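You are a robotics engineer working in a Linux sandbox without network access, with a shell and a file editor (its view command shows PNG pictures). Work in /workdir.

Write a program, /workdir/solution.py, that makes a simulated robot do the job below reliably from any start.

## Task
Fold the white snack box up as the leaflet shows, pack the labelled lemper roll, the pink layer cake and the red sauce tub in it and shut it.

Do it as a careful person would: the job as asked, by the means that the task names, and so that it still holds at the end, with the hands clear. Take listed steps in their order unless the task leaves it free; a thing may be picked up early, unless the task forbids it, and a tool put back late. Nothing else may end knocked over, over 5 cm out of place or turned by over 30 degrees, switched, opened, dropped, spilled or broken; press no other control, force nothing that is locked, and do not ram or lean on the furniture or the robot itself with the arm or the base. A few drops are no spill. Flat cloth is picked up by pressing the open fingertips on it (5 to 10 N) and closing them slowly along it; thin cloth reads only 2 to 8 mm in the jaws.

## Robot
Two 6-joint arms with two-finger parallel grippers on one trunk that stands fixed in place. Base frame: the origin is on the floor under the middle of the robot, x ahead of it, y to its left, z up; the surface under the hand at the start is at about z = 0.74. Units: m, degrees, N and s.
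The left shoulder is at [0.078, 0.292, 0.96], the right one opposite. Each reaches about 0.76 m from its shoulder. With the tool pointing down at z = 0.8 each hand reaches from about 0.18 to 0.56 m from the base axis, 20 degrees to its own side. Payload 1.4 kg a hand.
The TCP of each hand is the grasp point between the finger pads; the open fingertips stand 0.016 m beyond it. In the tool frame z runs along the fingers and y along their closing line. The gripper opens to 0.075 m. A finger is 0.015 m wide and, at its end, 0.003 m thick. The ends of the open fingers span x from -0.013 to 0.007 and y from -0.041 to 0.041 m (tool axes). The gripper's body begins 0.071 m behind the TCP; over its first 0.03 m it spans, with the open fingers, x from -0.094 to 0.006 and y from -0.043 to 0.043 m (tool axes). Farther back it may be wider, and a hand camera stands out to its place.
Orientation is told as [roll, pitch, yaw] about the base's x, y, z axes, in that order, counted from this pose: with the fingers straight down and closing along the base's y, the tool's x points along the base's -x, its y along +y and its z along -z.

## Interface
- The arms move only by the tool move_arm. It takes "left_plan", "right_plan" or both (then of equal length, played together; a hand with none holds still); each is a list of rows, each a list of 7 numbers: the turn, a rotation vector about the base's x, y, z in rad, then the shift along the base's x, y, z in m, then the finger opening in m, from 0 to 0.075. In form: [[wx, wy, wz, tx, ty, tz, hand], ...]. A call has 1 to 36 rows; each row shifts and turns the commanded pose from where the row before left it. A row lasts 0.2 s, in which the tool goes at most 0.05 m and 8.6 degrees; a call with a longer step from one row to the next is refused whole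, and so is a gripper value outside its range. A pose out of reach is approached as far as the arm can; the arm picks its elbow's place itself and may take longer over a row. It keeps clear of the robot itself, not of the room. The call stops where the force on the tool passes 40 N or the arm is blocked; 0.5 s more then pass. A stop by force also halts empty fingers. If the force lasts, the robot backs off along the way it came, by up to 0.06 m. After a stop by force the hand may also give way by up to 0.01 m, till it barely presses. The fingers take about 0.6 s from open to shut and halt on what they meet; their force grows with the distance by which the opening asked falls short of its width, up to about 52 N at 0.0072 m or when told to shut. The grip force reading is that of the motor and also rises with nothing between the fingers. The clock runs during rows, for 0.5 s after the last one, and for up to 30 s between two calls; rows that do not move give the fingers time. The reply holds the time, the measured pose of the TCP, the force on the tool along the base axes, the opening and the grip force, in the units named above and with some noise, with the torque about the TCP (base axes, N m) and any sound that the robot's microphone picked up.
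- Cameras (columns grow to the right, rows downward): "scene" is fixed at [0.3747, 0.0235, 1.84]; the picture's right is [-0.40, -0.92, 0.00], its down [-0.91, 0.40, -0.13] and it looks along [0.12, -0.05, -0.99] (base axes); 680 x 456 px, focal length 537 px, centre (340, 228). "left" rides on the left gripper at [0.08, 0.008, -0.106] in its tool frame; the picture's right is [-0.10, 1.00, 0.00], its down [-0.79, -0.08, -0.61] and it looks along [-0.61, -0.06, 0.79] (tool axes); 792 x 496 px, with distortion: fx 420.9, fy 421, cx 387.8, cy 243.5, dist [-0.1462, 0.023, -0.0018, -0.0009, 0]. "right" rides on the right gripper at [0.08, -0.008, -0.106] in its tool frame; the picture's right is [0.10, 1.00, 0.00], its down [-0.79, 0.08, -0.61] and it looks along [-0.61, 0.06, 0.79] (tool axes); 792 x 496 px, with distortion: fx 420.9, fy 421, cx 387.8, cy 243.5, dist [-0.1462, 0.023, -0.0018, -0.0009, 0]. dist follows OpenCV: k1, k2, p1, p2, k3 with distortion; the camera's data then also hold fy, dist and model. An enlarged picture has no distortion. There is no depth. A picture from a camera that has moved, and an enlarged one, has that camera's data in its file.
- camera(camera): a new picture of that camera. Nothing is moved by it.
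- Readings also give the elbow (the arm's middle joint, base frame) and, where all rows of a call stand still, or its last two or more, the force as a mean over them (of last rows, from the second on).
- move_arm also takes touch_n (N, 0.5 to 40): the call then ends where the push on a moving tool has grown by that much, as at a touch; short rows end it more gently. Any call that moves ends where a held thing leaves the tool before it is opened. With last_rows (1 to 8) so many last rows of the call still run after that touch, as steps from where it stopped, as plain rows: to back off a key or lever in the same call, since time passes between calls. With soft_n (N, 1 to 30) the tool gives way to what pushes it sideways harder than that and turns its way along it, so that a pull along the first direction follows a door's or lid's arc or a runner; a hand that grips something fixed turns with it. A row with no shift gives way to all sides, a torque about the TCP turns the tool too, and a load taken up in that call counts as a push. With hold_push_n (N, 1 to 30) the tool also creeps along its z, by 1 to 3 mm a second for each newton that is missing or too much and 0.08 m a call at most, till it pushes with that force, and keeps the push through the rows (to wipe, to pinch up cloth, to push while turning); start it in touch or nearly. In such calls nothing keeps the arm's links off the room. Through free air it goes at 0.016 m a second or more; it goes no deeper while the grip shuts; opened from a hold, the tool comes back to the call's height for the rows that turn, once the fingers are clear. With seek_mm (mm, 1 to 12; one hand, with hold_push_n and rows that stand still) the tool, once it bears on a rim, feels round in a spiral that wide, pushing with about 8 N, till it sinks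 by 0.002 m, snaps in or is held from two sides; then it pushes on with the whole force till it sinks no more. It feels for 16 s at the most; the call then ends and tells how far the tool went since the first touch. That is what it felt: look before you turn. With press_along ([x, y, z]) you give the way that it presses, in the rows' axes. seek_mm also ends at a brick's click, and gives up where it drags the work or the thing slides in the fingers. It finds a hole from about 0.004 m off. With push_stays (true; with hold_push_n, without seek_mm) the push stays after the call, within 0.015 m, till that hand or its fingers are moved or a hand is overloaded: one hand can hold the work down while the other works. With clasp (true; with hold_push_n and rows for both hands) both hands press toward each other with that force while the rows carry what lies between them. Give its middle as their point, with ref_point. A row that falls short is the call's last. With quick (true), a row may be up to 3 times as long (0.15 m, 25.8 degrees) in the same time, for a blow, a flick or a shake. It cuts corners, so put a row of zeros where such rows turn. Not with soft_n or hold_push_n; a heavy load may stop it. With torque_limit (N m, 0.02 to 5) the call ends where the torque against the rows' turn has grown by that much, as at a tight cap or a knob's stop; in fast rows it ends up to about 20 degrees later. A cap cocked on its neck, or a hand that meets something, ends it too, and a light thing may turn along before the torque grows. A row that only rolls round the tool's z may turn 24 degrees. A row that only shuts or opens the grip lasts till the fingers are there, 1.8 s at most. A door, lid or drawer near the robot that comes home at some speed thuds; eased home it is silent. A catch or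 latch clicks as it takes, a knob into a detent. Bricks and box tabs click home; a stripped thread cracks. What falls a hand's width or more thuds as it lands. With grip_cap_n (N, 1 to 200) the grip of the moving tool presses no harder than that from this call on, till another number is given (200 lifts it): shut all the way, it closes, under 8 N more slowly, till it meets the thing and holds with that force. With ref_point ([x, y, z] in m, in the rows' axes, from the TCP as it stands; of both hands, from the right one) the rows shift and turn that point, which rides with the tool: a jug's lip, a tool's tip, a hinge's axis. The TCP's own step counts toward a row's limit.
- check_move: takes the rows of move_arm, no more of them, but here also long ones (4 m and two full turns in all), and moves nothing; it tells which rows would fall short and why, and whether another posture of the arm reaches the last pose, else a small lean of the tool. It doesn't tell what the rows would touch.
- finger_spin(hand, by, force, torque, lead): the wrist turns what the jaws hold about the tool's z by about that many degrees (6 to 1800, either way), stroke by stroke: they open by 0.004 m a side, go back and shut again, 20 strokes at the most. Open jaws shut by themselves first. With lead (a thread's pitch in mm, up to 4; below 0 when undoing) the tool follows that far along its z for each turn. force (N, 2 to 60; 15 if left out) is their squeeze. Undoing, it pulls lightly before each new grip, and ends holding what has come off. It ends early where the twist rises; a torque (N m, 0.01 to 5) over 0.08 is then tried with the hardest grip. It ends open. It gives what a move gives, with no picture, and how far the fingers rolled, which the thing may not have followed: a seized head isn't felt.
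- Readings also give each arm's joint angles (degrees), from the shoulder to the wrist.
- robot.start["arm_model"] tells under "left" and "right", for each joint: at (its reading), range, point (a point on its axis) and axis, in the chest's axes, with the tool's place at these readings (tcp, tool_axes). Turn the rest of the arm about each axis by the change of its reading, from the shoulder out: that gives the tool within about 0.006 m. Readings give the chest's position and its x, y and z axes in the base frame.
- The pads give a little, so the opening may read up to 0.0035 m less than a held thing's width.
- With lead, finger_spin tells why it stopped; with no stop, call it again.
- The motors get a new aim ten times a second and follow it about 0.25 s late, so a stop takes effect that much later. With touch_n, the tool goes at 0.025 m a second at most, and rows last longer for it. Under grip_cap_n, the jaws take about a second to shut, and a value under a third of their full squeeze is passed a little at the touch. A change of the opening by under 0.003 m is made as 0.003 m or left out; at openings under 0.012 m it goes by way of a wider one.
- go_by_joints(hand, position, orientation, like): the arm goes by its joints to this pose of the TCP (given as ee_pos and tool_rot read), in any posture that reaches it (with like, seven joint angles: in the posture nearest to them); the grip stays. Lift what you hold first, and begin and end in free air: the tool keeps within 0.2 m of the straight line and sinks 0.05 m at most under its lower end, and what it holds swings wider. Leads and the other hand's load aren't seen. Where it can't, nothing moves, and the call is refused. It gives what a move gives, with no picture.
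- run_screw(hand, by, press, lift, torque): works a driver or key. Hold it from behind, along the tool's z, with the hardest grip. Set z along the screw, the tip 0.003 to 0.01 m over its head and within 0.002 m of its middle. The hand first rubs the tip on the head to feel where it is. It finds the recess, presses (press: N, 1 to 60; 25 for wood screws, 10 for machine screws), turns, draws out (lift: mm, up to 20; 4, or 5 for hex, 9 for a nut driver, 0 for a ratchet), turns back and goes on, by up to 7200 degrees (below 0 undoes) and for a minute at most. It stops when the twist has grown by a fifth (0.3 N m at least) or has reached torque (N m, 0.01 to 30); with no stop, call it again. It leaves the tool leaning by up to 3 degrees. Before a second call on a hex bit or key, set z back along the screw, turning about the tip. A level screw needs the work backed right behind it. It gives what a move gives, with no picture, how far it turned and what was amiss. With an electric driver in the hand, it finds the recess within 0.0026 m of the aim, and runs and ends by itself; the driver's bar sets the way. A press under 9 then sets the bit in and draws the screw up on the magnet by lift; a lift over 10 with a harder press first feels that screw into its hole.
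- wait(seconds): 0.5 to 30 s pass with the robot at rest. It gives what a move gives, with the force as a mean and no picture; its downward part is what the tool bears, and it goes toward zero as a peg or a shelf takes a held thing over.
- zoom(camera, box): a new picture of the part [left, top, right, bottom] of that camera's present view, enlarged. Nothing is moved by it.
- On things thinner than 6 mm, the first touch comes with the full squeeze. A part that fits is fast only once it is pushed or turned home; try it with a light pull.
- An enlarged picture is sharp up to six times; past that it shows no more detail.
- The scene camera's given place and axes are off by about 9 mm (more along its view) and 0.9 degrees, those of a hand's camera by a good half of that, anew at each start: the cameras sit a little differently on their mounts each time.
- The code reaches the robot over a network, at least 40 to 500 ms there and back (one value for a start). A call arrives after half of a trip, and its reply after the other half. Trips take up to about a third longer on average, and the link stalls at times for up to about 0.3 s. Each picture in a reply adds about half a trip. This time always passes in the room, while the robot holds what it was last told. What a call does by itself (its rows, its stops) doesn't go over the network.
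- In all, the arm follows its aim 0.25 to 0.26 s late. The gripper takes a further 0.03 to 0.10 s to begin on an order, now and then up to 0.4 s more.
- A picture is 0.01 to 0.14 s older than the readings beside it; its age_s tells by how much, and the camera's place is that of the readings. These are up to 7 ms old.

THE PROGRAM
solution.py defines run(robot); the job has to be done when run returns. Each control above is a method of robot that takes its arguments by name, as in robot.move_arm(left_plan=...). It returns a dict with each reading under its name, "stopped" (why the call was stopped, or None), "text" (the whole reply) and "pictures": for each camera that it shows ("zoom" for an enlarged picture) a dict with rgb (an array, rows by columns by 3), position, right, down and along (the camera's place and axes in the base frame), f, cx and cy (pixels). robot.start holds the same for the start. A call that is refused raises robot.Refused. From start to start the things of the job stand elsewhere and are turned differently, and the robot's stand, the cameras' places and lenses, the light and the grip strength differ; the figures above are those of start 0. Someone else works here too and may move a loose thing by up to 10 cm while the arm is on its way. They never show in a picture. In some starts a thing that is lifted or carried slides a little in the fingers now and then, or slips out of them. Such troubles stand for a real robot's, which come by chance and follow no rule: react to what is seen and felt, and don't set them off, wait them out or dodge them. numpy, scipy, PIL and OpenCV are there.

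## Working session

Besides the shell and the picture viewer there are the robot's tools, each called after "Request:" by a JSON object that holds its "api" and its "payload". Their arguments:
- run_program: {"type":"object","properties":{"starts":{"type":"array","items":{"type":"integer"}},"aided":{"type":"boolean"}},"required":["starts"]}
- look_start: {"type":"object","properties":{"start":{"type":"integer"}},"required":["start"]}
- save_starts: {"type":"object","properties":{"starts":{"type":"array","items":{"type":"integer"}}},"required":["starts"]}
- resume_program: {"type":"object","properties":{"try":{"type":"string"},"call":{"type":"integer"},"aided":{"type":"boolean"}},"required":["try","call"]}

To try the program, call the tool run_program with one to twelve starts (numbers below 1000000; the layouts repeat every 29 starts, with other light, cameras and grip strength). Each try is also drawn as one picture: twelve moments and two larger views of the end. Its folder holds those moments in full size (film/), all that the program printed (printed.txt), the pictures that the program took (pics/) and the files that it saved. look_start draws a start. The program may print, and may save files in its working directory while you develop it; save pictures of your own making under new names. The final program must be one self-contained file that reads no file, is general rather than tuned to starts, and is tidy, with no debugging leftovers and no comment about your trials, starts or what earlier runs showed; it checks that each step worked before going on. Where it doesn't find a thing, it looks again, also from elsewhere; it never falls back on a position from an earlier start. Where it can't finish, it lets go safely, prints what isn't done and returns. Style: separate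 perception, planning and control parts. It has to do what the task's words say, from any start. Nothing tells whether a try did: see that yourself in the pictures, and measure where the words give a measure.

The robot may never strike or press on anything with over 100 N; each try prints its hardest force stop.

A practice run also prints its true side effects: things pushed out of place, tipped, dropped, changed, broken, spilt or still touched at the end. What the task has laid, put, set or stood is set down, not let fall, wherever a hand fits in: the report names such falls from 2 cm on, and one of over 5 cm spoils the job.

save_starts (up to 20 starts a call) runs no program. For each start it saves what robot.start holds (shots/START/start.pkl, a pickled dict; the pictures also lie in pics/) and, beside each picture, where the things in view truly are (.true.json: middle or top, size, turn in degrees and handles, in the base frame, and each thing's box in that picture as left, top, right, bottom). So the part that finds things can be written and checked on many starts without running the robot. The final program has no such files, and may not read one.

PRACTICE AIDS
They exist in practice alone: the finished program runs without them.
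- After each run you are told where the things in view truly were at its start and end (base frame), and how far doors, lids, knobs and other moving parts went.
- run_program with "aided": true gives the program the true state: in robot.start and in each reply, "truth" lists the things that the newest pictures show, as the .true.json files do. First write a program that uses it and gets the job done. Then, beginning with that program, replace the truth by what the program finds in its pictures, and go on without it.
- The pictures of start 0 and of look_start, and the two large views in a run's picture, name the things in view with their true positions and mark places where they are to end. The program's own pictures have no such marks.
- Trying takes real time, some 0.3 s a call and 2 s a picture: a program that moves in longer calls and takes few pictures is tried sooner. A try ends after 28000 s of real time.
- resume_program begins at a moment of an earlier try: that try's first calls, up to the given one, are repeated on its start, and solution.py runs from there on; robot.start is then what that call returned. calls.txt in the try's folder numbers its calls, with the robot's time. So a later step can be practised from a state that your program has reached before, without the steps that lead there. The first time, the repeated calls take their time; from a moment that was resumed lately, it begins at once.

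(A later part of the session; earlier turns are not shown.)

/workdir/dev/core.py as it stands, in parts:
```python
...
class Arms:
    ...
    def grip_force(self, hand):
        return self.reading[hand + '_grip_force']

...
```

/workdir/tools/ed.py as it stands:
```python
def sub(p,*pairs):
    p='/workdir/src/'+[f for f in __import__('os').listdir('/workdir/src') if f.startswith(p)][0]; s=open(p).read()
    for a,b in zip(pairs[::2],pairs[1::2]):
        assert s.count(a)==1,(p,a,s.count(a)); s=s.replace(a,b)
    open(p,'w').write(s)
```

```bash
cd /workdir; python3 - <<'E'
import sys; sys.path.insert(0,'tools')
from ed import sub
sub('a','from itertools import islice','from itertools import islice, product')
sub('e','''    def grip_force(self, hand):
        return self.reading[hand + '_grip_force']

''','')
E
python3 tools/build.py; cp /tmp/stub.py solution.py; cat solution.py; python3 -m pyflakes dev/core.py 2>&1 | head; grep -n "grip_force" -r src dev/H.py dev/R.py | head; cat src/d_plan.py | sed -n 1,330p
```

```text
import sys,os; sys.path.insert(0,'/workdir/dev')
from R import *
def run(robot): main(robot)
python3.13: No module named pyflakes


# ----------------------------------------------------------------------------
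# Planning: poses, reach and clearance
# ----------------------------------------------------------------------------
class Setback(Exception):
    """A step that didn't go as planned; it may be tried again."""


OPEN = 0.075
HAND_AT = {-1: 'left', 1: 'right'}
TIP = vec(-1.5, 0, 16) * MM
PLATE = vec(12, 0, -66) * MM


class Aim:
    """A pose for a hand: the tool point `offset` lies at `point` and pushes with `force` and `moment`."""

    def __init__(self, point, axes, opening, offset=TIP, force=0 * Z, moment=0 * Z):
        self.point, self.axes, self.opening = point, axes, opening
        self.offset, self.force, self.moment = offset, force, moment

    def but(self, **changes):
        return Aim(**{**vars(self), **changes})

    def shifted(self, shift):
        return self.but(point=self.point + shift)

    def turned(self, centre, axis, degrees):
        R = turn(axis, degrees)
        return self.but(point=centre + R @ (self.point - centre), axes=R @ self.axes)

    def relaxed(self):
        return self.but(force=0 * Z, moment=0 * Z)

    def withdrawn(self, distance):
        return self.relaxed().shifted(-distance * self.axes[:, 2])

    def towards(self, other, share):
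        mixed = {k: v + share * (vars(other)[k] - v) for k, v in vars(self).items()}
        return Aim(**{**mixed, 'axes': exp_rot(share * log_rot(other.axes @ self.axes.T)) @ self.axes})

    def joints(self, hand):
        return inverse(hand, self.point - self.axes @ self.offset, self.axes)

    def torques(self, hand, q):
        return jacobian(hand, q).T @ np.r_[self.force, self.moment + np.cross(self.axes @ self.offset, self.force)]

    def command(self, hand, q):
        """The joint angles to ask for, so that the soft joints stand at q and give the force."""
        if not (self.force.any() or self.moment.any()):
            return q
        return q + self.torques(hand, q) * (1 / JOINT_STIFFNESS + JOINT_GIVE)


def aim_of(hand, q, opening):
    p, R = forward(hand, q)
    return Aim(p + R @ TIP, R, opening)


def pad(opening, side):
    """The end of one finger's pad in the tool frame; side is the sign of that finger's y."""
    return TIP + Y * side * opening / 2


def pointing(heading, lean):
    """The direction that is `lean` degrees from straight down toward a level heading."""
    return unit(heading) * sind(lean) - Z * cosd(lean)


def reach_margin(hand, aims):
    """The least joint margin over some aims and over the commands that their forces take."""
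    margins = []
    for aim in aims:
        q = aim.joints(hand)
        margins += [joint_margin(q)] + ([] if q is None else [joint_margin(aim.command(hand, q))])
    return min(margins)


def drawn_in(hand, aim):
    """An aim and its stand-ins ever nearer to the shoulder, for a pose at the end of the arm's reach."""
    return (aim.shifted(-back * outward(hand, aim.point)) for back in np.arange(0, 0.025, 0.003))


def trunk_margin(hand, q, opening):
    """How far the hand and wrist stay ahead of the space that the robot keeps for its own trunk."""
    corners = np.vstack(robot_pieces(hand, q, opening)[:-2])
    return np.min(corners[corners[:, 2] < 1.03, 0], initial=1.0) - 0.18


def feasible(hand, aims, obstacles=None, clearance=0.003):
    if reach_margin(hand, aims) < 5:
        return False
    poses = [(aim, aim.joints(hand)) for aim in aims]
    return (all(trunk_margin(hand, aim.command(hand, q), aim.opening) > 0 for aim, q in poses) and
            (obstacles is None or all(room(hand, q, aim.opening, obstacles, clearance) >= clearance for aim, q in poses)))


def gap(pieces, points, beyond=0.06):
    """How near convex pieces come to points; anything farther than `beyond` counts as that far."""
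    least = beyond
    for corners in pieces:
        near = points[((points > corners.min(0) - least) & (points < corners.max(0) + least)).all(1)]
        if len(near):
            planes = ConvexHull(corners).equations
            least = min(least, (near @ planes[:, :3].T + planes[:, 3]).max(1).min())
    return least


def rest_aim(hand):
    return Aim(vec(0.27, 0.40 * SIDE[hand], 0.93), TOOL_DOWN, OPEN)


def lookout_aim(hand):
    return Aim(vec(0.34, 0.15 * SIDE[hand], 0.95), tool_frame(pointing(X, 10), x=turn(Z, 20 * SIDE[hand]) @ -X), OPEN)


def room(hand, q, opening, obstacles, beyond=0.06):
    """How far an arm stays from the table and from some points."""
    pieces = robot_pieces(hand, q, opening)
    return min(gap(pieces, obstacles, beyond), np.vstack(pieces)[:, 2].min() - TABLE)


def outward(hand, point):
    return unit(level(point - SHOULDER[hand]))


def plan_travel(hand, start, goal, obstacles, wanted=0.02):
    """The aims of a way through free air: the first one that keeps clear, else the clearest."""
    def raised(aim, height):
        options = [aim.shifted(height * Z - back * outward(hand, aim.point))
                   for back in (0, 0.04, 0.08, 0.12)]
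        return [a for a in options if reach_margin(hand, [a]) > 3][:1]

    def clearance(way):
        joints = [aim.joints(hand) for aim in [start] + way]
        opening = max(start.opening, goal.opening)
        ends = [room(hand, q, opening, obstacles) for q in (joints[0], joints[-1])]
        least = wanted
        for a, b in zip(joints, joints[1:]):
            for share in np.linspace(0, 1, 2 + int(abs(b - a).max() / 0.12))[1:]:
                q = a + (b - a) * share
                allowed = [end + 0.03 * abs(q - e).max() - 0.003 for end, e in zip(ends, (joints[0], joints[-1]))]
                least = min(least, room(hand, q, opening, obstacles) + wanted - min(wanted, *allowed))
        return least

    start, goal = (next((a for a in drawn_in(hand, aim.relaxed()) if reach_margin(hand, [a]) > 0), None) for aim in (start, goal))
    if start is None or goal is None:
        raise Setback('a pose is out of reach of the %s hand' % hand)
    ways = [[]] + [raised(start, a) * (a > 0) + middle + raised(goal, b) * (b > 0)
                   for middle in ([], [rest_aim(hand)])
                   for a, b in ((0, 0.06), (0.06, 0), (0.06, 0.06), (0, 0.14), (0.14, 0), (0.14, 0.14), (0.24, 0.24))]
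    best = (-np.inf, [])
    for way in ways:
        best = max(best, (clearance(way + [goal]), way + [goal]), key=lambda pair: pair[0])
        if best[0] >= wanted:
            break
    return best[1]


def plan_survey(hand, carton):
    """Poses from which a hand's camera sees the flat blank, as unlike each other as may be."""
    s = SIDE[hand]
    middle = vec(np.clip(carton.centre[0], 0.40, 0.46), s * np.clip(s * carton.centre[1], -0.08, 0.2), TABLE)
    aims = [Aim(middle + vec(dx, dy * s, z), tool_frame(pointing(heading, lean), x=turn(Z, roll * s) @ -X), OPEN)
            for dx, dy, z, heading, lean, roll in ((-0.07, 0.04, 0.12, X, 0, 0), (-0.02, 0.10, 0.09, -s * Y, 20, -60),
                                                   (-0.02, 0.02, 0.07, X, 25, 20), (-0.04, -0.02, 0.08, -s * Y, 15, -10),
                                                   (0.0, 0.12, 0.10, -s * Y, 5, -100))]
    return [aim for aim in aims if feasible(hand, [aim])]


# ----------------------------------------------------------------------------
# Planning: strokes that fold the card
# ----------------------------------------------------------------------------
WORK_PLACE = Carton((0.43, 0.0), 270)


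class Bench:
    """The places at which the box is worked on. On side 1 the flat blank has its lid to the robot's right;
    side -1 is the mirror image. `setback` brings the unfolded box nearer to the robot."""

    def __init__(self, side, setback):
        self.side = side
        self.flat = self.place(0.45 - setback, 0.0, 180)
        self.tipped = self.place(0.47 - min(setback, 0.025), 0.15, 148).lying_on('back')
        self.level = self.place(0.44 - min(setback, 0.055), 0.03, 160)
        self.turned = self.place(0.44 - min(setback, 0.02), 0.05, 243)

    def place(self, x, y, yaw):
        return Carton((x, y * self.side), 90 + self.side * (yaw - 90))


def back_wall_hold(carton, side):
    """The open fingertips keep the back wall flat on the table."""
    heading = turn(Z, 7 * side) @ -carton.axes[:, 1]
    return Aim(carton.at(30 * side, 88, 3), tool_frame(pointing(heading, 20), x=heading), OPEN, force=-20 * Z)


def plan_raising(carton, side, squeeze):
    """The end of one pad bears on the front wall's cut edge and raises the base by friction."""
    push, opening = carton.axes[:, 1], 0.03
    axes = tool_frame(pointing(push, 15), x=side * carton.axes[:, 0])
    aims = []
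    for t in (0, 7, 14, 22, 30, 38, 46, 54, 62):
        tipped = carton.lying_on('back').bent({'back': t})
        force = vec(0, np.interp(t, (30, 60), (squeeze, squeeze - 2)), np.interp(t, (0, 14, 30, 60), (0, 2.2, 2.3, 1.9)))
        aims.append(Aim(tipped.on('front', 35 * side, -126, 0), axes, opening, front_pad(carton, axes, opening),
                        tipped.frames()['base'][0] @ force))
    return aims


def front_grip(carton, side, y=-74, opening=0.0, tilt=0.0):
    """The hand that raised the base has the front wall, beside the notch."""
    return pinch(carton, 'front', -40 * side, y, 25 * side, side, opening, tilt)


def plan_leading(side, start, end, count, press, pivot=61.5):
    """The hand on the front wall leads the box from one state to another and presses its line y = pivot on the table."""
    aims = []
    for share in np.linspace(0, 1, count + 1)[1:]:
        carton = start.towards(end, share)
        aim = front_grip(carton, side)
        aims.append(aim.but(force=-press * Z, moment=np.cross(carton.at(0, pivot) - aim.point, -press * Z)))
    return aims


def plan_overfolding(carton, bench):
    """The base is slid aside and laid far over toward the lid, for a wall springs back by almost half."""
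    start, end = bench.tipped.bent({'back': 60}), bench.tipped.bent({'back': 148})
    return plan_leading(bench.side, carton.bent({'back': 45}), start, 3, 1) + plan_leading(bench.side, start, end, 6, 5)


def plan_front_wall(bench):
    """The base comes down on the table again, and the front wall is bent past upright."""
    side, level = bench.side, bench.level.lying_on('back').bent({'back': 45})
    halfway = bench.tipped.towards(level, 0.45).bent({'back': 85})
    return (plan_leading(side, bench.tipped.bent({'back': 148}), halfway, 3, 0.5) + plan_leading(side, halfway, level, 2, 0)
            + plan_leading(side, bench.level, bench.level.bent({'front': 45}), 1, 4, 40)
            + plan_leading(side, bench.level.bent({'front': 45}), bench.level.bent({'front': 118}), 4, 3, 40))


def plan_turning(bench):
    upright = {'front': 90}
    return (plan_leading(bench.side, bench.level.bent({'front': 118}), bench.level.bent(upright), 2, 2, 0)
            + plan_leading(bench.side, bench.level.bent(upright), bench.turned.bent(upright), 6, 0.5, -61.5))


def plan_counter(hold, aims, grip_of_table=0.15):
    """The holding hand's aims: it takes that part of the other hand's level force which the table doesn't."""
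    out = []
    for aim in aims:
        size = np.linalg.norm(level(aim.force)) + 1e-9
        out.append(hold.but(force=hold.force - level(aim.force) * max(1 + grip_of_table * hold.force[2] / size, 0)))
    return out


def pinch(carton, name, x, y, slant, camera, opening=0.0, tilt=0.0):
    """Fingertips on a panel's point (x, y), pointing at its crease, slanted in its plane and tilted out of it."""
    R, panel = carton.frames()[name][0], PANELS[name]
    side = X if panel.away[1] else Y
    along = R @ turn(panel.axis, tilt) @ (-panel.away * cosd(slant) - side * sind(slant))
    return Aim(carton.on(name, x, y), tool_frame(along, x=camera * (R @ side)), opening)


def leaning(carton, side, inward, forward, roll=0.0):
    """Tool axes for a hand that comes from one side and from the front; unrolled, its camera is at the front."""
    along = carton.axes @ vec(-side * np.tan(np.radians(inward)), np.tan(np.radians(forward)), -1)
    return tool_frame(along, x=carton.axes @ vec(side * sind(roll), -cosd(roll), 0))


FINGER_RIBS = np.vstack([np.linspace(FINGER[0][i], FINGER[0][j], 38) for i, j in ((0, 4), (2, 5), (1, 6), (3, 7))]) * MM


def touch(carton, name, x, y, axes, force, opening=0.0, offset=TIP):
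    """The finger that `offset` is on, or both, lie against a panel's outer face, the tip over its point (x, y), and push."""
    R, t = carton.frames()[name]
    aim = Aim(carton.on(name, x, y, 0), axes, opening, offset, force * R[:, 2])
    ribs = np.vstack([(FINGER_RIBS + Y * opening / 2) * vec(1, s, 1) for s in (1, -1) if s * offset[1] >= 0])
    ribs = ((ribs - offset) @ axes.T + aim.point - t) @ R / MM
    hull = PANELS[name].hull.astype(np.float32)
    depth = max([0] + [z for u, v, z in ribs if cv2.pointPolygonTest(hull, (float(u), float(v)), False) >= 0])
    return aim.shifted(-depth * MM * R[:, 2])


def front_pad(carton, axes, opening):
    return pad(opening, -np.sign(axes[:, 1] @ carton.axes[:, 1]))


def with_run_out(aims, before, after, back):
    """A stroke with a way in, a second's rest at its end and a way out."""
    end = aims[-1].relaxed()
    return [aims[0].relaxed().shifted(before)] + aims + aims[-1:] * 5 + [end, end.shifted(after), end.shifted(after).withdrawn(back)]


def plan_front_ear(carton, side):
    """An ear springs back by almost half, so it is pushed round till it lies on its wall."""
    ear, back = ('front ear', side), carton.axes[:, 1]
    aims = [touch(carton.bent({ear: t}), ear, side * 127, -89.5, leaning(carton, side, 30, 15), 3.3)
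            for t in (0, 30, 60, 90, 120, 150, 174)]
    return with_run_out(aims, -0.012 * back, 0.01 * back, 0.08)


def plan_back_ear(carton, side):
    """The back wall is not held: it follows the finger forward and then backward."""
    ear, back = ('back ear', side), carton.axes[:, 1]
    stations = ((0, carton.bends['back'], 46, 28), (20, 85, 46, 30), (55, 88, 44, 34), (90, 85, 40, 40),
                (120, 78, 37, 40), (145, 70, 34, 41), (170, 62, 32, 42))
    aims = [touch(carton.bent({ear: t, 'back': wall}), ear, side * 133, 83.5, leaning(carton, side, inward, forward, -21), 2.8)
            for t, wall, inward, forward in stations]
    return with_run_out(aims, 0.008 * back, -0.01 * back, 0.08)


def plan_righting(carton, side):
    """A push from behind on the lid's wing sets the back wall upright."""
    aims = [touch(carton.bent({'back': t}), ('wing', side), side * 122, 178, leaning(carton, side, 55, 22, -20), force)
            for t, force in ((43, 0), (56, 0.4), (70, 0.7), (82, 1.0), (92, 1.5))]
    out = side * carton.axes[:, 0]
    return [aims[0].shifted(0.05 * out)] + aims + [aims[3].relaxed()] + [aims[2].relaxed().shifted(d * out) for d in (0.02, 0.05)]


def plan_side_wall(carton, side):
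    """The leading finger, hooked under the free edge, raises the outer wall and lays the inner wall over level."""
    stations = ((14, 0, 48, 8, 48, 0, 1.0, 0.8), (25, 0, 47, 10, 45, 0, 1.9, 1.2), (42, 0, 43, 15, 42, 0, 1.9, 0.6),
                (65, 0, 35, 22, 42, 0, 1.9, 0), (90, 0, 22, 28, 44, 0, 2.5, 0), (90, 30, 12, 31, 46, 0, 4.5, 0),
                (90, 60, 5, 31, 44, 0.036, 4.5, -0.5), (90, 88, 0, 31, 40, 0.072, 4.5, -1.2))
    aims, inner = [], ('inner', side)
    for outer, rim, inward, forward, reach, opening, push, drag in stations:
        bent, axes = carton.bent({('outer', side): outer, ('rim', side): rim, inner: 0}), leaning(carton, side, inward, forward)
        leading = pad(opening, -side * np.sign(axes[:, 1] @ carton.axes[:, 0]))
        aim = touch(bent, inner, side * (170 + reach), 5, axes, push, opening, leading)
```

```bash
cd /workdir; cat src/d_plan.py | sed -n 331,700p
```

```text
        aims.append(aim.but(force=aim.force - drag * side * bent.frames()[inner][0][:, 0]))
    return aims


def plan_tuck(carton, side):
    """One finger takes the inner wall down while the other keeps the outer wall upright."""
    inward = -side * carton.axes[:, 0]
    stations = ((84, 5, 55, 31, 0.072, 4, 1.2), (75, 12, 45, 35, 0.056, 4, 1.2), (75, 22, 34, 40, 0.052, 2.5, 1.2),
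                (75, 36, 25, 44, 0.05, 1.5, 1.2), (86, 38, 25, 44, 0.028, 0.5, 1.2), (93, 38, 25, 44, 0.016, 0, 0.8))
    return [Aim(carton.at(side * x, y, z), leaning(carton, side, 0, lean), opening, force=push * inward - press * Z)
            for x, y, z, lean, opening, press, push in stations]


def side_hold(carton, side, opening, press):
    """The fingers are astride a side wall and the plate between them bears on its top."""
    return Aim(carton.at(side * 95, -29, 68), leaning(carton, side, 0, 44), opening, PLATE, -press * Z)


def box_hold(carton, side):
    """How the hand of one side keeps the box down: by the front wall, clear of the ear, or by the finished side wall."""
    if carton.bends['front ear', side] < 45:
        return pinch(carton, 'front', side * 65, -72, side * 30, side).but(force=-8 * Z)
    if carton.bends['inner', side] < 45:
        return pinch(carton, 'front', side * 52, -94, side * 37, side).but(force=-8 * Z)
    if not carton.near(WORK_PLACE, 0.03, 9):
        return pinch(carton, 'front', side * 30, -98, side * 25, side).but(force=-8 * Z)
    return Aim(carton.at(side * 95, -12, 51), leaning(carton, side, 0, 56), 0.0, force=-10 * Z)


def carried(aim, start, end, panel):
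    """The aim that goes along with a panel from one state of the carton to another."""
    (R0, t0), (R1, t1) = start.frames()[panel], end.frames()[panel]
    return aim.but(point=R1 @ R0.T @ (aim.point - t0) + t1, axes=R1 @ R0.T @ aim.axes)


def plan_squaring(carton, side):
    """The holding hand slides the box to its place and sets the front wall upright."""
    end = Carton(WORK_PLACE.centre, WORK_PLACE.yaw, {**carton.bends, 'front': 90})
    hold = box_hold(carton, side)
    aims = [carried(hold, carton, carton.towards(end, share), 'front') for share in (0.33, 0.66, 1)]
    return [aim.but(force=-0.5 * Z) for aim in aims] + aims[-1:]


def plan_bracing(hold, aims):
    """The holding hand's aims: it takes most of the other hand's level force."""
    forces = [-0.8 * level(aim.force) for aim in aims]
    return [hold.but(force=hold.force + f, moment=hold.moment + np.cross(level(aim.point - hold.point), f))
            for aim, f in zip(aims, forces)]


def plan_flap(carton, side):
    """The pinched flap is turned by a couple that leaves the lid's own crease unloaded; then the upper finger goes on."""
    def grip(angle):
        return pinch(carton.bent({'flap': angle}), 'flap', side * 45, 288, side * 48, side)

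    crease, couple = carton.on('lid', side * 45, 246), 0.28
    force = -couple / 0.1195 * carton.normal('lid')
    aims = [aim.but(force=force, moment=couple * carton.axes[:, 0] + np.cross(crease - aim.point, force))
            for aim in map(grip, (22, 40, 58, 76))]
    for t, pitch, opening, back, down in ((76, 76, 0.0, 1.3, 5.2), (80, 74, 0.012, 1.4, 5.4), (92, 70, 0.03, 1.9, 5.4),
                                          (108, 66, 0.03, 2.6, 5.2)):
        axes = grip(pitch).axes
        aims.append(Aim(carton.bent({'flap': t, 'lid': 6}).on('flap', side * 45, 288, 0), axes, opening,
                        pad(opening, np.sign(axes[2, 1])), carton.axes @ vec(0, back, -down)))
    return aims


def plan_wing(carton, side):
    """The front finger takes the wing round, low down, where that hardly bends the lid; then wing and lid are squeezed."""
    wing, axes = ('wing', side), leaning(carton, side, 52, 0, -90)
    aims = [touch(carton.bent({wing: t}), wing, side * 124, 171, axes, 4.8, opening, front_pad(carton, axes, opening))
            for t, opening in ((0, 0.064), (30, 0.064), (60, 0.064), (90, 0.064), (115, 0.06), (138, 0.04))]
    leave = [aims[5].relaxed(), aims[4].relaxed(), aims[3].withdrawn(0.01), aims[3].withdrawn(0.06)]
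    shut = Aim(carton.on('lid', side * 52, 171, 3), axes, 0.0)
    return [aims[0].relaxed().shifted(0.018 * carton.axes[:, 1])] + aims + [shut] * 10 + leave


FORK = 0.037


def plan_fork_entry(carton, side, lead):
    """The front fingertip takes the flap down, square to it, and follows the lid as that gives and comes back;
    the other comes to lie behind the lid. A forward force of `lead` makes up for the joints' friction."""
    axes, aims, rest = leaning(carton, side, 55, 0, 90), [], carton.bends['flap']
    for share, opening, ahead in ((0, 0.068, 0.5), (0.25, 0.068, 1), (0.5, 0.066, 1), (0.75, 0.06, 0.5), (1, 0.052, 0)):
        angle, push = rest + share * (114 - rest), 0.3 + 5.5 * share
        bent = carton.bent({'flap': angle, 'lid': carton.bends['lid'] + push * (46 + 119.5 * cosd(angle)) / 22 + 3 * share})
        corner = front_pad(carton, axes, opening) + 6.5 * MM * X
        aims.append(Aim(bent.on('flap', side * 25, 291, 0), axes, opening, corner,
                        push * bent.normal('flap') - ahead * lead * carton.axes[:, 1]))
    return [aims[0].relaxed().shifted(-0.02 * carton.normal('flap'))] + aims + [lid_fork(carton, side, carton.bends['lid'] + 4)]


def lid_fork(carton, side, angle):
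    """The fingertips are astride the flap's crease, and press so steeply that the table's friction holds the box."""
    bent = carton.bent({'lid': angle, 'flap': np.interp(angle, (20, 62), (127, 117))})
    axes = leaning(carton, side, np.interp(angle, (5, 60), (52, 32)), np.interp(angle, (5, 60), (0, 22)), 90)
    across = -np.sign(axes[:, 1] @ carton.axes[:, 1]) * axes[:, 1] * FORK / 2
    faces = np.array([bent.normal('lid'), bent.normal('flap'), carton.axes[:, 0]])
    touched = [bent.on('lid', 0, 246, 0) + across, bent.on('flap', 0, 246, 0) - across, carton.at(side * 25, 0)]
    middle = np.linalg.solve(faces, (faces * touched).sum(1))
    push = carton.axes @ pointing(-Y, np.interp(angle, (0, 12, 65), (0, 10, 4)))
    lever = np.cross(middle - bent.on('lid', 0, 126.5), push) @ carton.axes[:, 0]
    force = np.interp(angle - carton.bends['lid'], (0, 12), (4.0, 0.28 / max(lever, 0.05)))
    return Aim(middle, axes, FORK, vec(5, 0, 16) * MM, force * push)


def plan_shutting(carton, side, start):
    """The front finger lets the flap go and passes over the front wall; the rear one presses the lid home."""
    aims = []
    for t, forward, opening, press in ((start + 3, 6, 0.05, 3.0), (max(start + 6, 82), 2, 0.064, 3.5), (91, 2, 0.064, 8)):
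        axes = leaning(carton, side, 32, forward, 90)
        rear = (front_pad(carton, axes, opening) + 6.5 * MM * X) * vec(1, -1, 1)
        aims.append(Aim(carton.bent({'lid': t}).on('lid', side * 25, 210, 0), axes, opening, rear, -press * Z))
    return aims


def side_lookout(carton, side):
    """From here the hand's camera sees the lid from its end, against the table."""
    return Aim(carton.at(side * 170, 0, 130), leaning(carton, side, 15, 0, 90), OPEN)


# ----------------------------------------------------------------------------
# Planning: sliding the flat blank
# ----------------------------------------------------------------------------
FOLLOWS = 0.75  # the share of the fingertips' way that the blank goes along with
SLIDE_SPOTS = [(sx * x, y) for sx in (1, -1) for x, y in ((20, -95), (60, -102), (60, -35), (60, 35), (60, 95), (62, 152), (62, 218), (10, 230),
                                                          (45, 275), (130, -35), (130, 35), (205, -30), (205, 30), (114, 195))]


def blank_insets():
    """How far each point of the flat blank lies inside its outline; the base's middle is at (320, 320)."""
    mask = np.zeros((640, 640), np.uint8)
    for panel in PANELS.values():
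        cv2.fillConvexPoly(mask, (panel.hull[:, ::-1] + 320).round().astype(np.int32), 1)
    return cv2.distanceTransform(cv2.morphologyEx(mask, cv2.MORPH_CLOSE, round_kernel(2)), cv2.DIST_L2, 5)


BLANK_INSETS = blank_insets()


def stays_on_blank(point, start, led):
    """Whether a fingertip is still on the blank, which lags behind the place that it is led to."""
    places = [start.towards(led, share).local(point)[:2] for share in (FOLLOWS - 0.15, 1)]
    return all(BLANK_INSETS[tuple(np.clip(place + 320, 0, 639).astype(int))] > 10 for place in places)


def plan_slide_way(carton, goal, tabletop):
    """The places through which the blank goes to its goal, clear of what stands behind it."""
    count = int(max(abs(wrap(goal.yaw - carton.yaw)) / 8, np.linalg.norm(goal.centre - carton.centre) / 0.03)) + 1
    way = [carton.towards(goal, k / count) for k in range(1, count + 1)]
    return [carton] + [Carton(c.centre - tabletop.overrun(c) * X, c.yaw) for c in way]


def pressing_aims(hand, way, spot):
    """Shut fingertips press on a spot of the blank and pull it along against the table's friction."""
    points, aims = [carton.at(*spot, 3) for carton in way], []
    for before, point in zip(points[:1] + points, points):
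        out = outward(hand, point)
        lean = np.interp((point - SHOULDER[hand]) @ out, (0.25, 0.42, 0.62), (-12, 0, 35))
        pull = (point - before) / max(np.linalg.norm(point - before), 0.005)
        aims.append(Aim(point, tool_frame(pointing(out, lean), x=-out), 0.0, force=2.3 * pull - 6 * Z))
    return aims


def plan_slide(way, tabletop):
    """Both hands' aims for the longest stroke along the way; they must be far apart to turn the blank."""
    options = {hand: [] for hand in HANDS}
    for hand in HANDS:
        for spot in SLIDE_SPOTS:
            aims = pressing_aims(hand, way, spot)
            good = [tabletop.inset(a.point) > 0.02 and stays_on_blank(a.point, way[0], led) and feasible(hand, [a, a.withdrawn(0.03)])
                    for a, led in zip(aims, way)]
            options[hand].append(aims[:(good + [False]).index(False)])
    pairs = []
    for left in options['left']:
        for right in options['right']:
            spans = [a.point - b.point for a, b in zip(left, right)]
            count = ([np.linalg.norm(span) > 0.2 and span[1] > 0.14 for span in spans] + [False]).index(False)
            if count > 1:
                pairs.append((count, min(min(span[1] for span in spans[:count]), 0.3), left[:count], right[:count]))
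    for _, _, left, right in sorted(pairs, key=lambda pair: pair[:2], reverse=True):
        if all(gap(robot_pieces('left', a.joints('left'), 0), piece_points(robot_pieces('right', b.joints('right'), 0))) > 0.04
               for a, b in zip(left, right)):
            return {'left': left, 'right': right}
    raise Setback('the hands cannot both get at the blank')


def swept_points(carton, bench, tabletop):
    """Where the box and the hands will come near the table while it is brought to the bench and folded."""
    walls = {'front': 90, 'back': 60}
    legs = ((bench.flat.lying_on('back').bent({'back': 45}), bench.tipped.bent({'back': 60})),
            (bench.tipped.bent({'back': 60}), bench.tipped.bent({'back': 138})),
            (bench.level.bent(walls), bench.turned.bent(walls)), (bench.turned.bent(walls), WORK_PLACE.bent(walls)))
    states = plan_slide_way(carton, bench.flat, tabletop) + [a.towards(b, t) for a, b in legs for t in np.linspace(0, 1, 7)]
    points = [carton_points(state) for state in states]
    for side, hand in HAND_AT.items():
        under = plan_side_wall(WORK_PLACE.bent(walls), side)[0]
        for aim in plan_back_ear(WORK_PLACE.bent(walls), side)[:3] + [under, under.shifted(-0.035 * side * Y)]:
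            points.append(piece_points(robot_pieces(hand, aim.joints(hand), aim.opening)[:8]))
    points = np.vstack(points)
    return points[points[:, 2] < TABLE + 0.042]


# ----------------------------------------------------------------------------
# Planning: moving the snacks
# ----------------------------------------------------------------------------
GRASP = vec(-2, 0, 8) * MM
HOVER = 0.065
# Ways into the box that leave room for the hand: x, y, the hand's heading from the box's y, its lean and its tilt.
SLOTS = {'lemper roll': ((-50, 3, 4, 27, 6), (-48, 4, 10, 28, 0)),
         'layer cake': ((-1, 4, 8, 30, 0), (-1, 8, 8, 35, 0)),
         'sauce tub': ((49, 6, -19, 31, -3), (48, 4, 100, 7, -13))}


class Grip:
    """How a hand has a snack: its heading from the snack's length, its lean that way, its tilt across it,
    and how far it stays short of the snack's middle."""

    def __init__(self, hand, heading, lean, tilt=0.0, short=0.0):
        self.hand, self.heading, self.lean, self.tilt, self.short = hand, heading, lean, tilt, short

    def width(self, snack):
        return snack.size[int(not snack.round and abs(sind(self.heading)) > 0.75)]

    def aim(self, snack, spare):
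        """The aim on a snack, with the fingers `spare` wider than it."""
        ahead = turn(Z, snack.yaw + self.heading) @ Y
        axes = turn(ahead, self.tilt) @ tool_frame(pointing(ahead, self.lean), x=-ahead)
        height = 0.0165 + 0.03 * abs(sind(self.tilt))
        return Aim(snack.foot + height * Z - self.short * ahead, axes, float(np.clip(self.width(snack) + spare, 0, OPEN)), GRASP)

    def approach(self, snack):
        aim = self.aim(snack, 0.036)
        return [aim.withdrawn(d) for d in (HOVER, HOVER / 2, 0)]

    def carry(self, stations):
        """Aims through places of the snack; the wrist turns the way that its range allows."""
        def roll(snack):
            return wrap(snack.yaw + self.heading + 90 - bearing(snack.foot - SHOULDER[self.hand]))

        aims = []
        for a, b in zip(stations, stations[1:]):
            count = 1 + int(max(np.linalg.norm(b.foot - a.foot) / 0.045, abs(roll(b) - roll(a)) / 25))
            for share in np.linspace(0, 1, count + 1)[1:]:
                foot = a.foot + share * (b.foot - a.foot)
                yaw = roll(a) + share * (roll(b) - roll(a)) + bearing(foot - SHOULDER[self.hand]) - 90 - self.heading
                aims.append((a.at(foot, yaw), self.aim(a.at(foot, yaw), -OPEN)))
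        return aims

    def can_carry(self, stations, obstacles):
        carried = self.carry(stations)
        return (feasible(self.hand, [aim for _, aim in carried], obstacles, 0.001) and
                all(gap([snack.placed(snack.body)], obstacles, 0.004) >= 0.004 for snack, _ in carried[:-1]))


def lifted(snack, height):
    return snack.at(vec(*snack.foot[:2], TABLE + height), snack.yaw)


def hands_for(snack):
    return sorted(HANDS, key=lambda hand: np.linalg.norm(snack.foot - SHOULDER[hand]))


def packing_grips(snack, obstacles):
    """The grips on a snack that will also fit into the box, each with its slot."""
    for hand in hands_for(snack):
        for slot in SLOTS[snack.name]:
            handy = bearing(outward(hand, snack.foot)) - 90 - snack.yaw
            for heading in ([handy + d for d in (0, 30, -30, 60, -60, 90, -90)] if snack.round else (0, 180)):
                grip = Grip(hand, heading, *slot[3:])
                if feasible(hand, grip.approach(snack), obstacles):
                    yield grip, slot[:3]


def plan_packing(snack, carton, obstacles):
    """A grip and the snack's stations: low to the box, up, over its wall and down into the snack's slot."""
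    for grip, (x, y, heading) in packing_grips(snack, obstacles):
        yaw = carton.yaw + heading - grip.heading
        over, within, slot = (snack.at(carton.at(x, y - back, z), yaw) for back, z in ((20, 0), (8, 40), (0, 3)))
        asides = (snack.at(carton.at(-165 * SIDE[grip.hand], -25), yaw), snack)
        for high, aside, low in product((0.1, 0.082), asides, (0.015, 0.048)):
            stations = [snack, lifted(snack, low), lifted(aside, low), lifted(aside, high), lifted(over, high), within, slot]
            if grip.can_carry(stations, obstacles):
                return grip, stations
    return None


def any_grips(snack, obstacles):
    """All grips that reach a snack, the squarest first."""
    headings = ([(h, 0) for h in range(0, 360, 30)] if snack.round else
                [(h + d, abs(d) / 15 + 3 * (h % 180 > 0)) for h in (0, 90, 180, 270) for d in (0, 15, -15, 30, -30)])
    postures = [(lean, tilt, 0) for lean in (-30, -15, 0, 15, 28, 38, 46) for tilt in (0, 12, -12)] + [(49, 0, s) for s in (0, 0.5, 0.85)]
    grips = [(cost + abs(tilt) / 15 + abs(lean - 15) / 25 + 5 * share + rank,
              Grip(hand, heading, lean, tilt, share * snack.size[int(abs(sind(heading)) < 0.75)] / 2))
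             for rank, hand in enumerate(hands_for(snack)) for heading, cost in headings for lean, tilt, share in postures]
    return (grip for _, grip in sorted(grips, key=lambda pair: pair[0]) if feasible(grip.hand, grip.approach(snack), obstacles))


def crowding(feet, swept, others):
    """How far places fall short of leaving room for the work and for fingers between the snacks."""
    short = np.maximum(0.05 - cKDTree(swept[:, :2]).query(feet[..., :2])[0], 0)
    return short + sum(np.maximum(0.095 - np.linalg.norm(feet - other.foot, axis=-1), 0) for other in others)


def plan_parking(snack, others, swept, tabletop, obstacles):
    """A grip and the stations that bring a snack to a free place, turned so that it can be packed from there."""
    feet = MAP_POINTS[::4, ::4].reshape(-1, 3)
    known = tabletop.bare[tabletop.cells(feet)] | (np.linalg.norm(feet - snack.foot, axis=1) < 0.06)
    feet = feet[known & (tabletop.inset(feet) > 0.04) & (cKDTree(obstacles).query(feet)[0] > 0.045)]
    for grip in islice(any_grips(snack, obstacles), 12):
        out = np.linalg.norm(level(feet - SHOULDER[grip.hand]), axis=1)
        cost = (20 * crowding(feet, swept, others) + 0.3 * np.linalg.norm(feet - snack.foot, axis=1) + 2 * np.maximum(abs(out - 0.42) - 0.12, 0)
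                + 3 * np.maximum(0.07 - tabletop.inset(feet), 0) + 99 * (out > 0.61))
        for foot in feet[np.argsort(cost)[:40]]:
            for twist in (0, 30, -30, 60, -60):
                yaw = bearing(foot - SHOULDER[grip.hand]) + twist * SIDE[grip.hand] - 90
                for parked in (snack.at(foot, yaw + flip) for flip in ([-grip.heading] if snack.round else (0, 180))):
                    if feasible(grip.hand, grip.approach(parked), obstacles) and next(packing_grips(parked, obstacles), None):
                        for height in (0.012, 0.045):
                            stations = [snack, lifted(snack, height), lifted(parked, height), parked]
                            if grip.can_carry(stations, obstacles):
                                return grip, stations
    return None
```

Request:
{"api": "run_program", "payload": {"starts": [111,182,110,107,90,91,63,64,65,67], "aided": true}}

```text
start 111: the program ran to its end; ended at 172 s after 116 calls; force stops 0; side effects: none; picture: runs/093_start111/film.png
truly, at the start (base frame, m): white snack box middle [0.46, -0.228, 0.741], turned -72.0 degrees; labelled lemper roll middle [0.509, 0.155, 0.757], turned 0.0 degrees; white snack box inside top [0.464, -0.226, 0.743], turned -72.0 degrees; pink layer cake middle [0.685, 0.034, 0.751], turned -47.0 degrees; red sauce tub middle [0.491, -0.54, 0.753], turned 104.0 degrees; white snack box front wall middle [0.371, -0.257, 0.741], turned to 0.0 degrees (shut 90.0, open 0.0); white snack box left front ear middle [0.334, -0.14, 0.741], turned to -0.0 degrees (shut 90.0, open 0.0); white snack box right front ear middle [0.41, -0.373, 0.741], turned to -0.0 degrees (shut 90.0, open 0.0); white snack box left outer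 wall middle [0.42, -0.103, 0.741], turned to 0.0 degrees (shut 90.0, open 0.0); white snack box right outer wall middle [0.501, -0.352, 0.741], turned to 0.0 degrees (shut 90.0, open 0.0); white snack box left wall top middle [0.409, -0.069, 0.741], turned to 0.0 degrees (shut 90.0, open 0.0); white snack box right wall top middle [0.512, -0.386, 0.741], turned to 0.0 degrees (shut 90.0, open 0.0); white snack box left inner wall middle [0.398, -0.035, 0.741], turned to 0.0 degrees (shut 90.0, open 0.0); white snack box right inner wall middle [0.523, -0.42, 0.741], turned to 0.0 degrees (shut 90.0, open 0.0); white snack box back wall middle [0.55, -0.199, 0.741], turned to -0.0 degrees (shut 90.0, open 0.0); white snack box left back ear middle [0.511, -0.083, 0.741], turned to 0.0 degrees (shut 90.0, open 0.0)
truly, at the end (base frame, m): white snack box middle [0.322, -0.337, 0.742], turned -76.0 degrees; labelled lemper roll middle [0.556, 0.351, 0.757], turned 95.0 degrees; white snack box inside top [0.326, -0.336, 0.743], turned -76.0 degrees; pink layer cake middle [0.566, -0.473, 0.751], turned -110.0 degrees; red sauce tub middle [0.49, -0.551, 0.753], turned 116.0 degrees; white snack box front wall middle [0.231, -0.359, 0.741], turned to -0.0 degrees (shut 90.0, open 0.0); white snack box right front ear middle [0.261, -0.478, 0.741], turned to 0.0 degrees (shut 90.0, open 0.0); white snack box right outer wall middle [0.353, -0.464, 0.742], turned to 0.0 degrees (shut 90.0, open 0.0); white snack box right wall top middle [0.361, -0.499, 0.742], turned to 0.0 degrees (shut 90.0, open 0.0); white snack box back wall middle [0.414, -0.315, 0.741], turned to -0.0 degrees (shut 90.0, open 0.0); white snack box left front ear middle [0.204, -0.24, 0.741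], turned to -0.0 degrees (shut 90.0, open 0.0); white snack box right back ear middle [0.441, -0.434, 0.741], turned to -0.0 degrees (shut 90.0, open 0.0); white snack box right inner wall middle [0.37, -0.533, 0.742], turned to 0.0 degrees (shut 90.0, open 0.0); white snack box left outer wall middle [0.292, -0.21, 0.741], turned to -0.0 degrees (shut 90.0, open 0.0); white snack box left wall top middle [0.283, -0.175, 0.742], turned to 0.1 degrees (shut 90.0, open 0.0); white snack box left back ear middle [0.384, -0.196, 0.742], turned to 0.0 degrees (shut 90.0, open 0.0)
truly, parts that move: white snack box front wall turns from 90 (shut) to 0 (open) degrees: 0 at the start, 0 to 0 on the way, -0 at the end; white snack box left front ear turns from 90 (shut) to 0 (open) degrees: -0 at the start, -0 to -0 on the way, -0 at the end; white snack box right front ear turns from 90 (shut) to 0 (open) degrees: -0 at the start, -0 to -0 on the way, 0 at the end; white snack box left outer wall turns from 90 (shut) to 0 (open) degrees: 0 at the start, 0 to 0 on the way, -0 at the end; white snack box right outer wall turns from 90 (shut) to 0 (open) degrees: 0 at the start, 0 to 0 on the way, 0 at the end; white snack box left wall top turns from 90 (shut) to 0 (open) degrees: 0 at the start, 0 to 0.1 on the way, 0.1 at the end; white snack box right wall top turns from 90 (shut) to 0 (open) degrees: 0 at the start, 0 to 0 on the way, 0 at the end; white snack box left inner wall turns from 90 (shut) to 0 (open) degrees: 0 at the start, 0 to 0 on the way, 0 at the end
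FAILED in 1 lay the blank out at call 114: Setback('the hands cannot both get at the blank') | setbacks 6 | lid=0.0? flap=0.0?

start 182: the program ran to its end; ended at 806 s after 322 calls; force stops 0; side effects: none; picture: runs/093_start182/film.png
truly, at the start (base frame, m): white snack box middle [0.346, -0.155, 0.741], turned -89.0 degrees; labelled lemper roll middle [0.389, 0.161, 0.757], turned 149.0 degrees; white snack box inside top [0.35, -0.155, 0.743], turned -89.0 degrees; pink layer cake middle [0.448, 0.078, 0.751], turned -124.0 degrees; red sauce tub middle [0.282, -0.449, 0.753], turned -166.0 degrees; white snack box right outer wall middle [0.349, -0.286, 0.741], turned to 0.0 degrees (shut 90.0, open 0.0); white snack box right wall top middle [0.35, -0.322, 0.741], turned to 0.0 degrees (shut 90.0, open 0.0); white snack box right front ear middle [0.256, -0.279, 0.741], turned to -0.0 degrees (shut 90.0, open 0.0); white snack box right back ear middle [0.441, -0.276, 0.741], turned to 0.0 degrees (shut 90.0, open 0.0); white snack box right inner wall middle [0.35, -0.357, 0.741], turned to 0.0 degrees (shut 90.0, open 0.0); white snack box front wall middle [0.253, -0.157, 0.741], turned to 0.0 degrees (shut 90.0, open 0.0); white snack box back wall middle [0.44, -0.153, 0.741], turned to -0.0 degrees (shut 90.0, open 0.0); white snack box right lid wing middle [0.536, -0.263, 0.741], turned to 0.0 degrees (shut 90.0, open 0.0); white snack box lid middle [0.533, -0.151, 0.741], turned to -0.0 degrees (shut 90.0, open 0.0); white snack box left outer wall middle [0.344, -0.024, 0.741], turned to 0.0 degrees (shut 90.0, open 0.0); white snack box left front ear middle [0.251, -0.035, 0.741], turned to -0.0 degrees (shut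 90.0, open 0.0)
truly, at the end (base frame, m): white snack box middle [0.43, 0.013, 0.741], turned -87.0 degrees; white snack box left wall top middle [0.425, 0.108, 0.807], turned to 87.9 degrees (shut 90.0, open 0.0); white snack box left front ear middle [0.391, 0.106, 0.773], turned to 89.5 degrees (shut 90.0, open 0.0); white snack box left outer wall middle [0.425, 0.111, 0.774], turned to 89.6 degrees (shut 90.0, open 0.0); white snack box left inner wall middle [0.426, 0.104, 0.775], turned to 91.4 degrees (shut 90.0, open 0.0); white snack box right wall top middle [0.436, -0.082, 0.807], turned to 88.2 degrees (shut 90.0, open 0.0); white snack box left lid wing middle [0.426, 0.1, 0.78], turned to 91.0 degrees (shut 90.0, open 0.0); white snack box right outer wall middle [0.436, -0.085, 0.774], turned to 89.6 degrees (shut 90.0, open 0.0); white snack box right inner wall middle [0.435, -0.078, 0.775], turned to 91.2 degrees (shut 90.0, open 0.0); white snack box right lid wing middle [0.435, -0.073, 0.78], turned to 91.5 degrees (shut 90.0, open 0.0); white snack box front wall middle [0.369, 0.01, 0.774], turned to 89.2 degrees (shut 90.0, open 0.0); white snack box tuck flap middle [0.372, 0.01, 0.773], turned to 88.6 degrees (shut 90.0, open 0.0); white snack box lid middle [0.431, 0.013, 0.804], turned to 91.1 degrees (shut 90.0, open 0.0)
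truly, parts that move: white snack box right outer wall turns from 90 (shut) to 0 (open) degrees: 0 at the start, -1.9 to 90 on the way, 89.6 at the end; white snack box right wall top turns from 90 (shut) to 0 (open) degrees: 0 at the start, 0 to 90.6 on the way, 88.2 at the end; white snack box right front ear turns from 90 (shut) to 0 (open) degrees: -0 at the start, -0.4 to 91.6 on the way, 89.5 at the end; white snack box right back ear turns from 90 (shut) to 0 (open) degrees: 0 at the start, -2.5 to 105 on the way, 89.5 at the end; white snack box right inner wall turns from 90 (shut) to 0 (open) degrees: 0 at the start, 0 to 109.6 on the way, 91.2 at the end; white snack box front wall turns from 90 (shut) to 0 (open) degrees: 0 at the start, -2.9 to 117.2 on the way, 89.2 at the end; white snack box back wall turns from 90 (shut) to 0 (open) degrees: -0 at the start, -0 to 138.6 on the way, 91.2 at the end; white snack box right lid wing turns from 90 (shut) to 0 (open) degrees: 0 at the start, 0 to 172 on the way, 91.5 at the end
ok | setbacks 0 | lid=91.1? flap=88.6

start 110: the program ran to its end; ended at 749 s after 343 calls; force stops 1, the hardest at 40 N; side effects: none; picture: runs/093_start110/film.png
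truly, at the start (base frame, m): white snack box middle [0.436, -0.026, 0.741], turned -89.0 degrees; labelled lemper roll middle [0.455, 0.276, 0.757], turned 97.0 degrees; white snack box inside top [0.44, -0.026, 0.743], turned -89.0 degrees; pink layer cake middle [0.618, 0.223, 0.751], turned -148.0 degrees; red sauce tub middle [0.487, -0.347, 0.753], turned -147.0 degrees; white snack box right front ear middle [0.346, -0.15, 0.741], turned to -0.0 degrees (shut 90.0, open 0.0); white snack box front wall middle [0.342, -0.027, 0.741], turned to 0.0 degrees (shut 90.0, open 0.0); white snack box left front ear middle [0.341, 0.095, 0.741], turned to -0.0 degrees (shut 90.0, open 0.0); white snack box right outer wall middle [0.439, -0.157, 0.741], turned to 0.0 degrees (shut 90.0, open 0.0); white snack box right wall top middle [0.439, -0.192, 0.741], turned to 0.0 degrees (shut 90.0, open 0.0); white snack box left outer wall middle [0.434, 0.105, 0.741], turned to 0.0 degrees (shut 90.0, open 0.0); white snack box left wall top middle [0.433, 0.141, 0.741], turned to 0.0 degrees (shut 90.0, open 0.0); white snack box right inner wall middle [0.44, -0.228, 0.741], turned to 0.0 degrees (shut 90.0, open 0.0); white snack box left inner wall middle [0.432, 0.177, 0.741], turned to 0.0 degrees (shut 90.0, open 0.0); white snack box right back ear middle [0.531, -0.146, 0.741], turned to 0.0 degrees (shut 90.0, open 0.0); white snack box left back ear middle [0.526, 0.099, 0.741], turned to 0.0 degrees (shut 90.0, open 0.0)
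truly, at the end (base frame, m): white snack box middle [0.425, 0.001, 0.741], turned -87.0 degrees; white snack box left wall top middle [0.42, 0.096, 0.807], turned to 88.2 degrees (shut 90.0, open 0.0); white snack box left front ear middle [0.385, 0.095, 0.773], turned to 89.5 degrees (shut 90.0, open 0.0); white snack box right wall top middle [0.429, -0.094, 0.807], turned to 90.4 degrees (shut 90.0, open 0.0); white snack box left outer wall middle [0.419, 0.1, 0.774], turned to 89.6 degrees (shut 90.0, open 0.0); white snack box left inner wall middle [0.42, 0.093, 0.775], turned to 91.2 degrees (shut 90.0, open 0.0); white snack box right outer wall middle [0.43, -0.097, 0.774], turned to 89.6 degrees (shut 90.0, open 0.0); white snack box left lid wing middle [0.421, 0.088, 0.78], turned to 90.6 degrees (shut 90.0, open 0.0); white snack box right inner wall middle [0.429, -0.09, 0.774], turned to 89.0 degrees (shut 90.0, open 0.0); white snack box right lid wing middle [0.429, -0.085, 0.78], turned to 90.3 degrees (shut 90.0, open 0.0); white snack box front wall middle [0.363, -0.002, 0.774], turned to 89.2 degrees (shut 90.0, open 0.0); white snack box tuck flap middle [0.366, -0.002, 0.773], turned to 88.5 degrees (shut 90.0, open 0.0)
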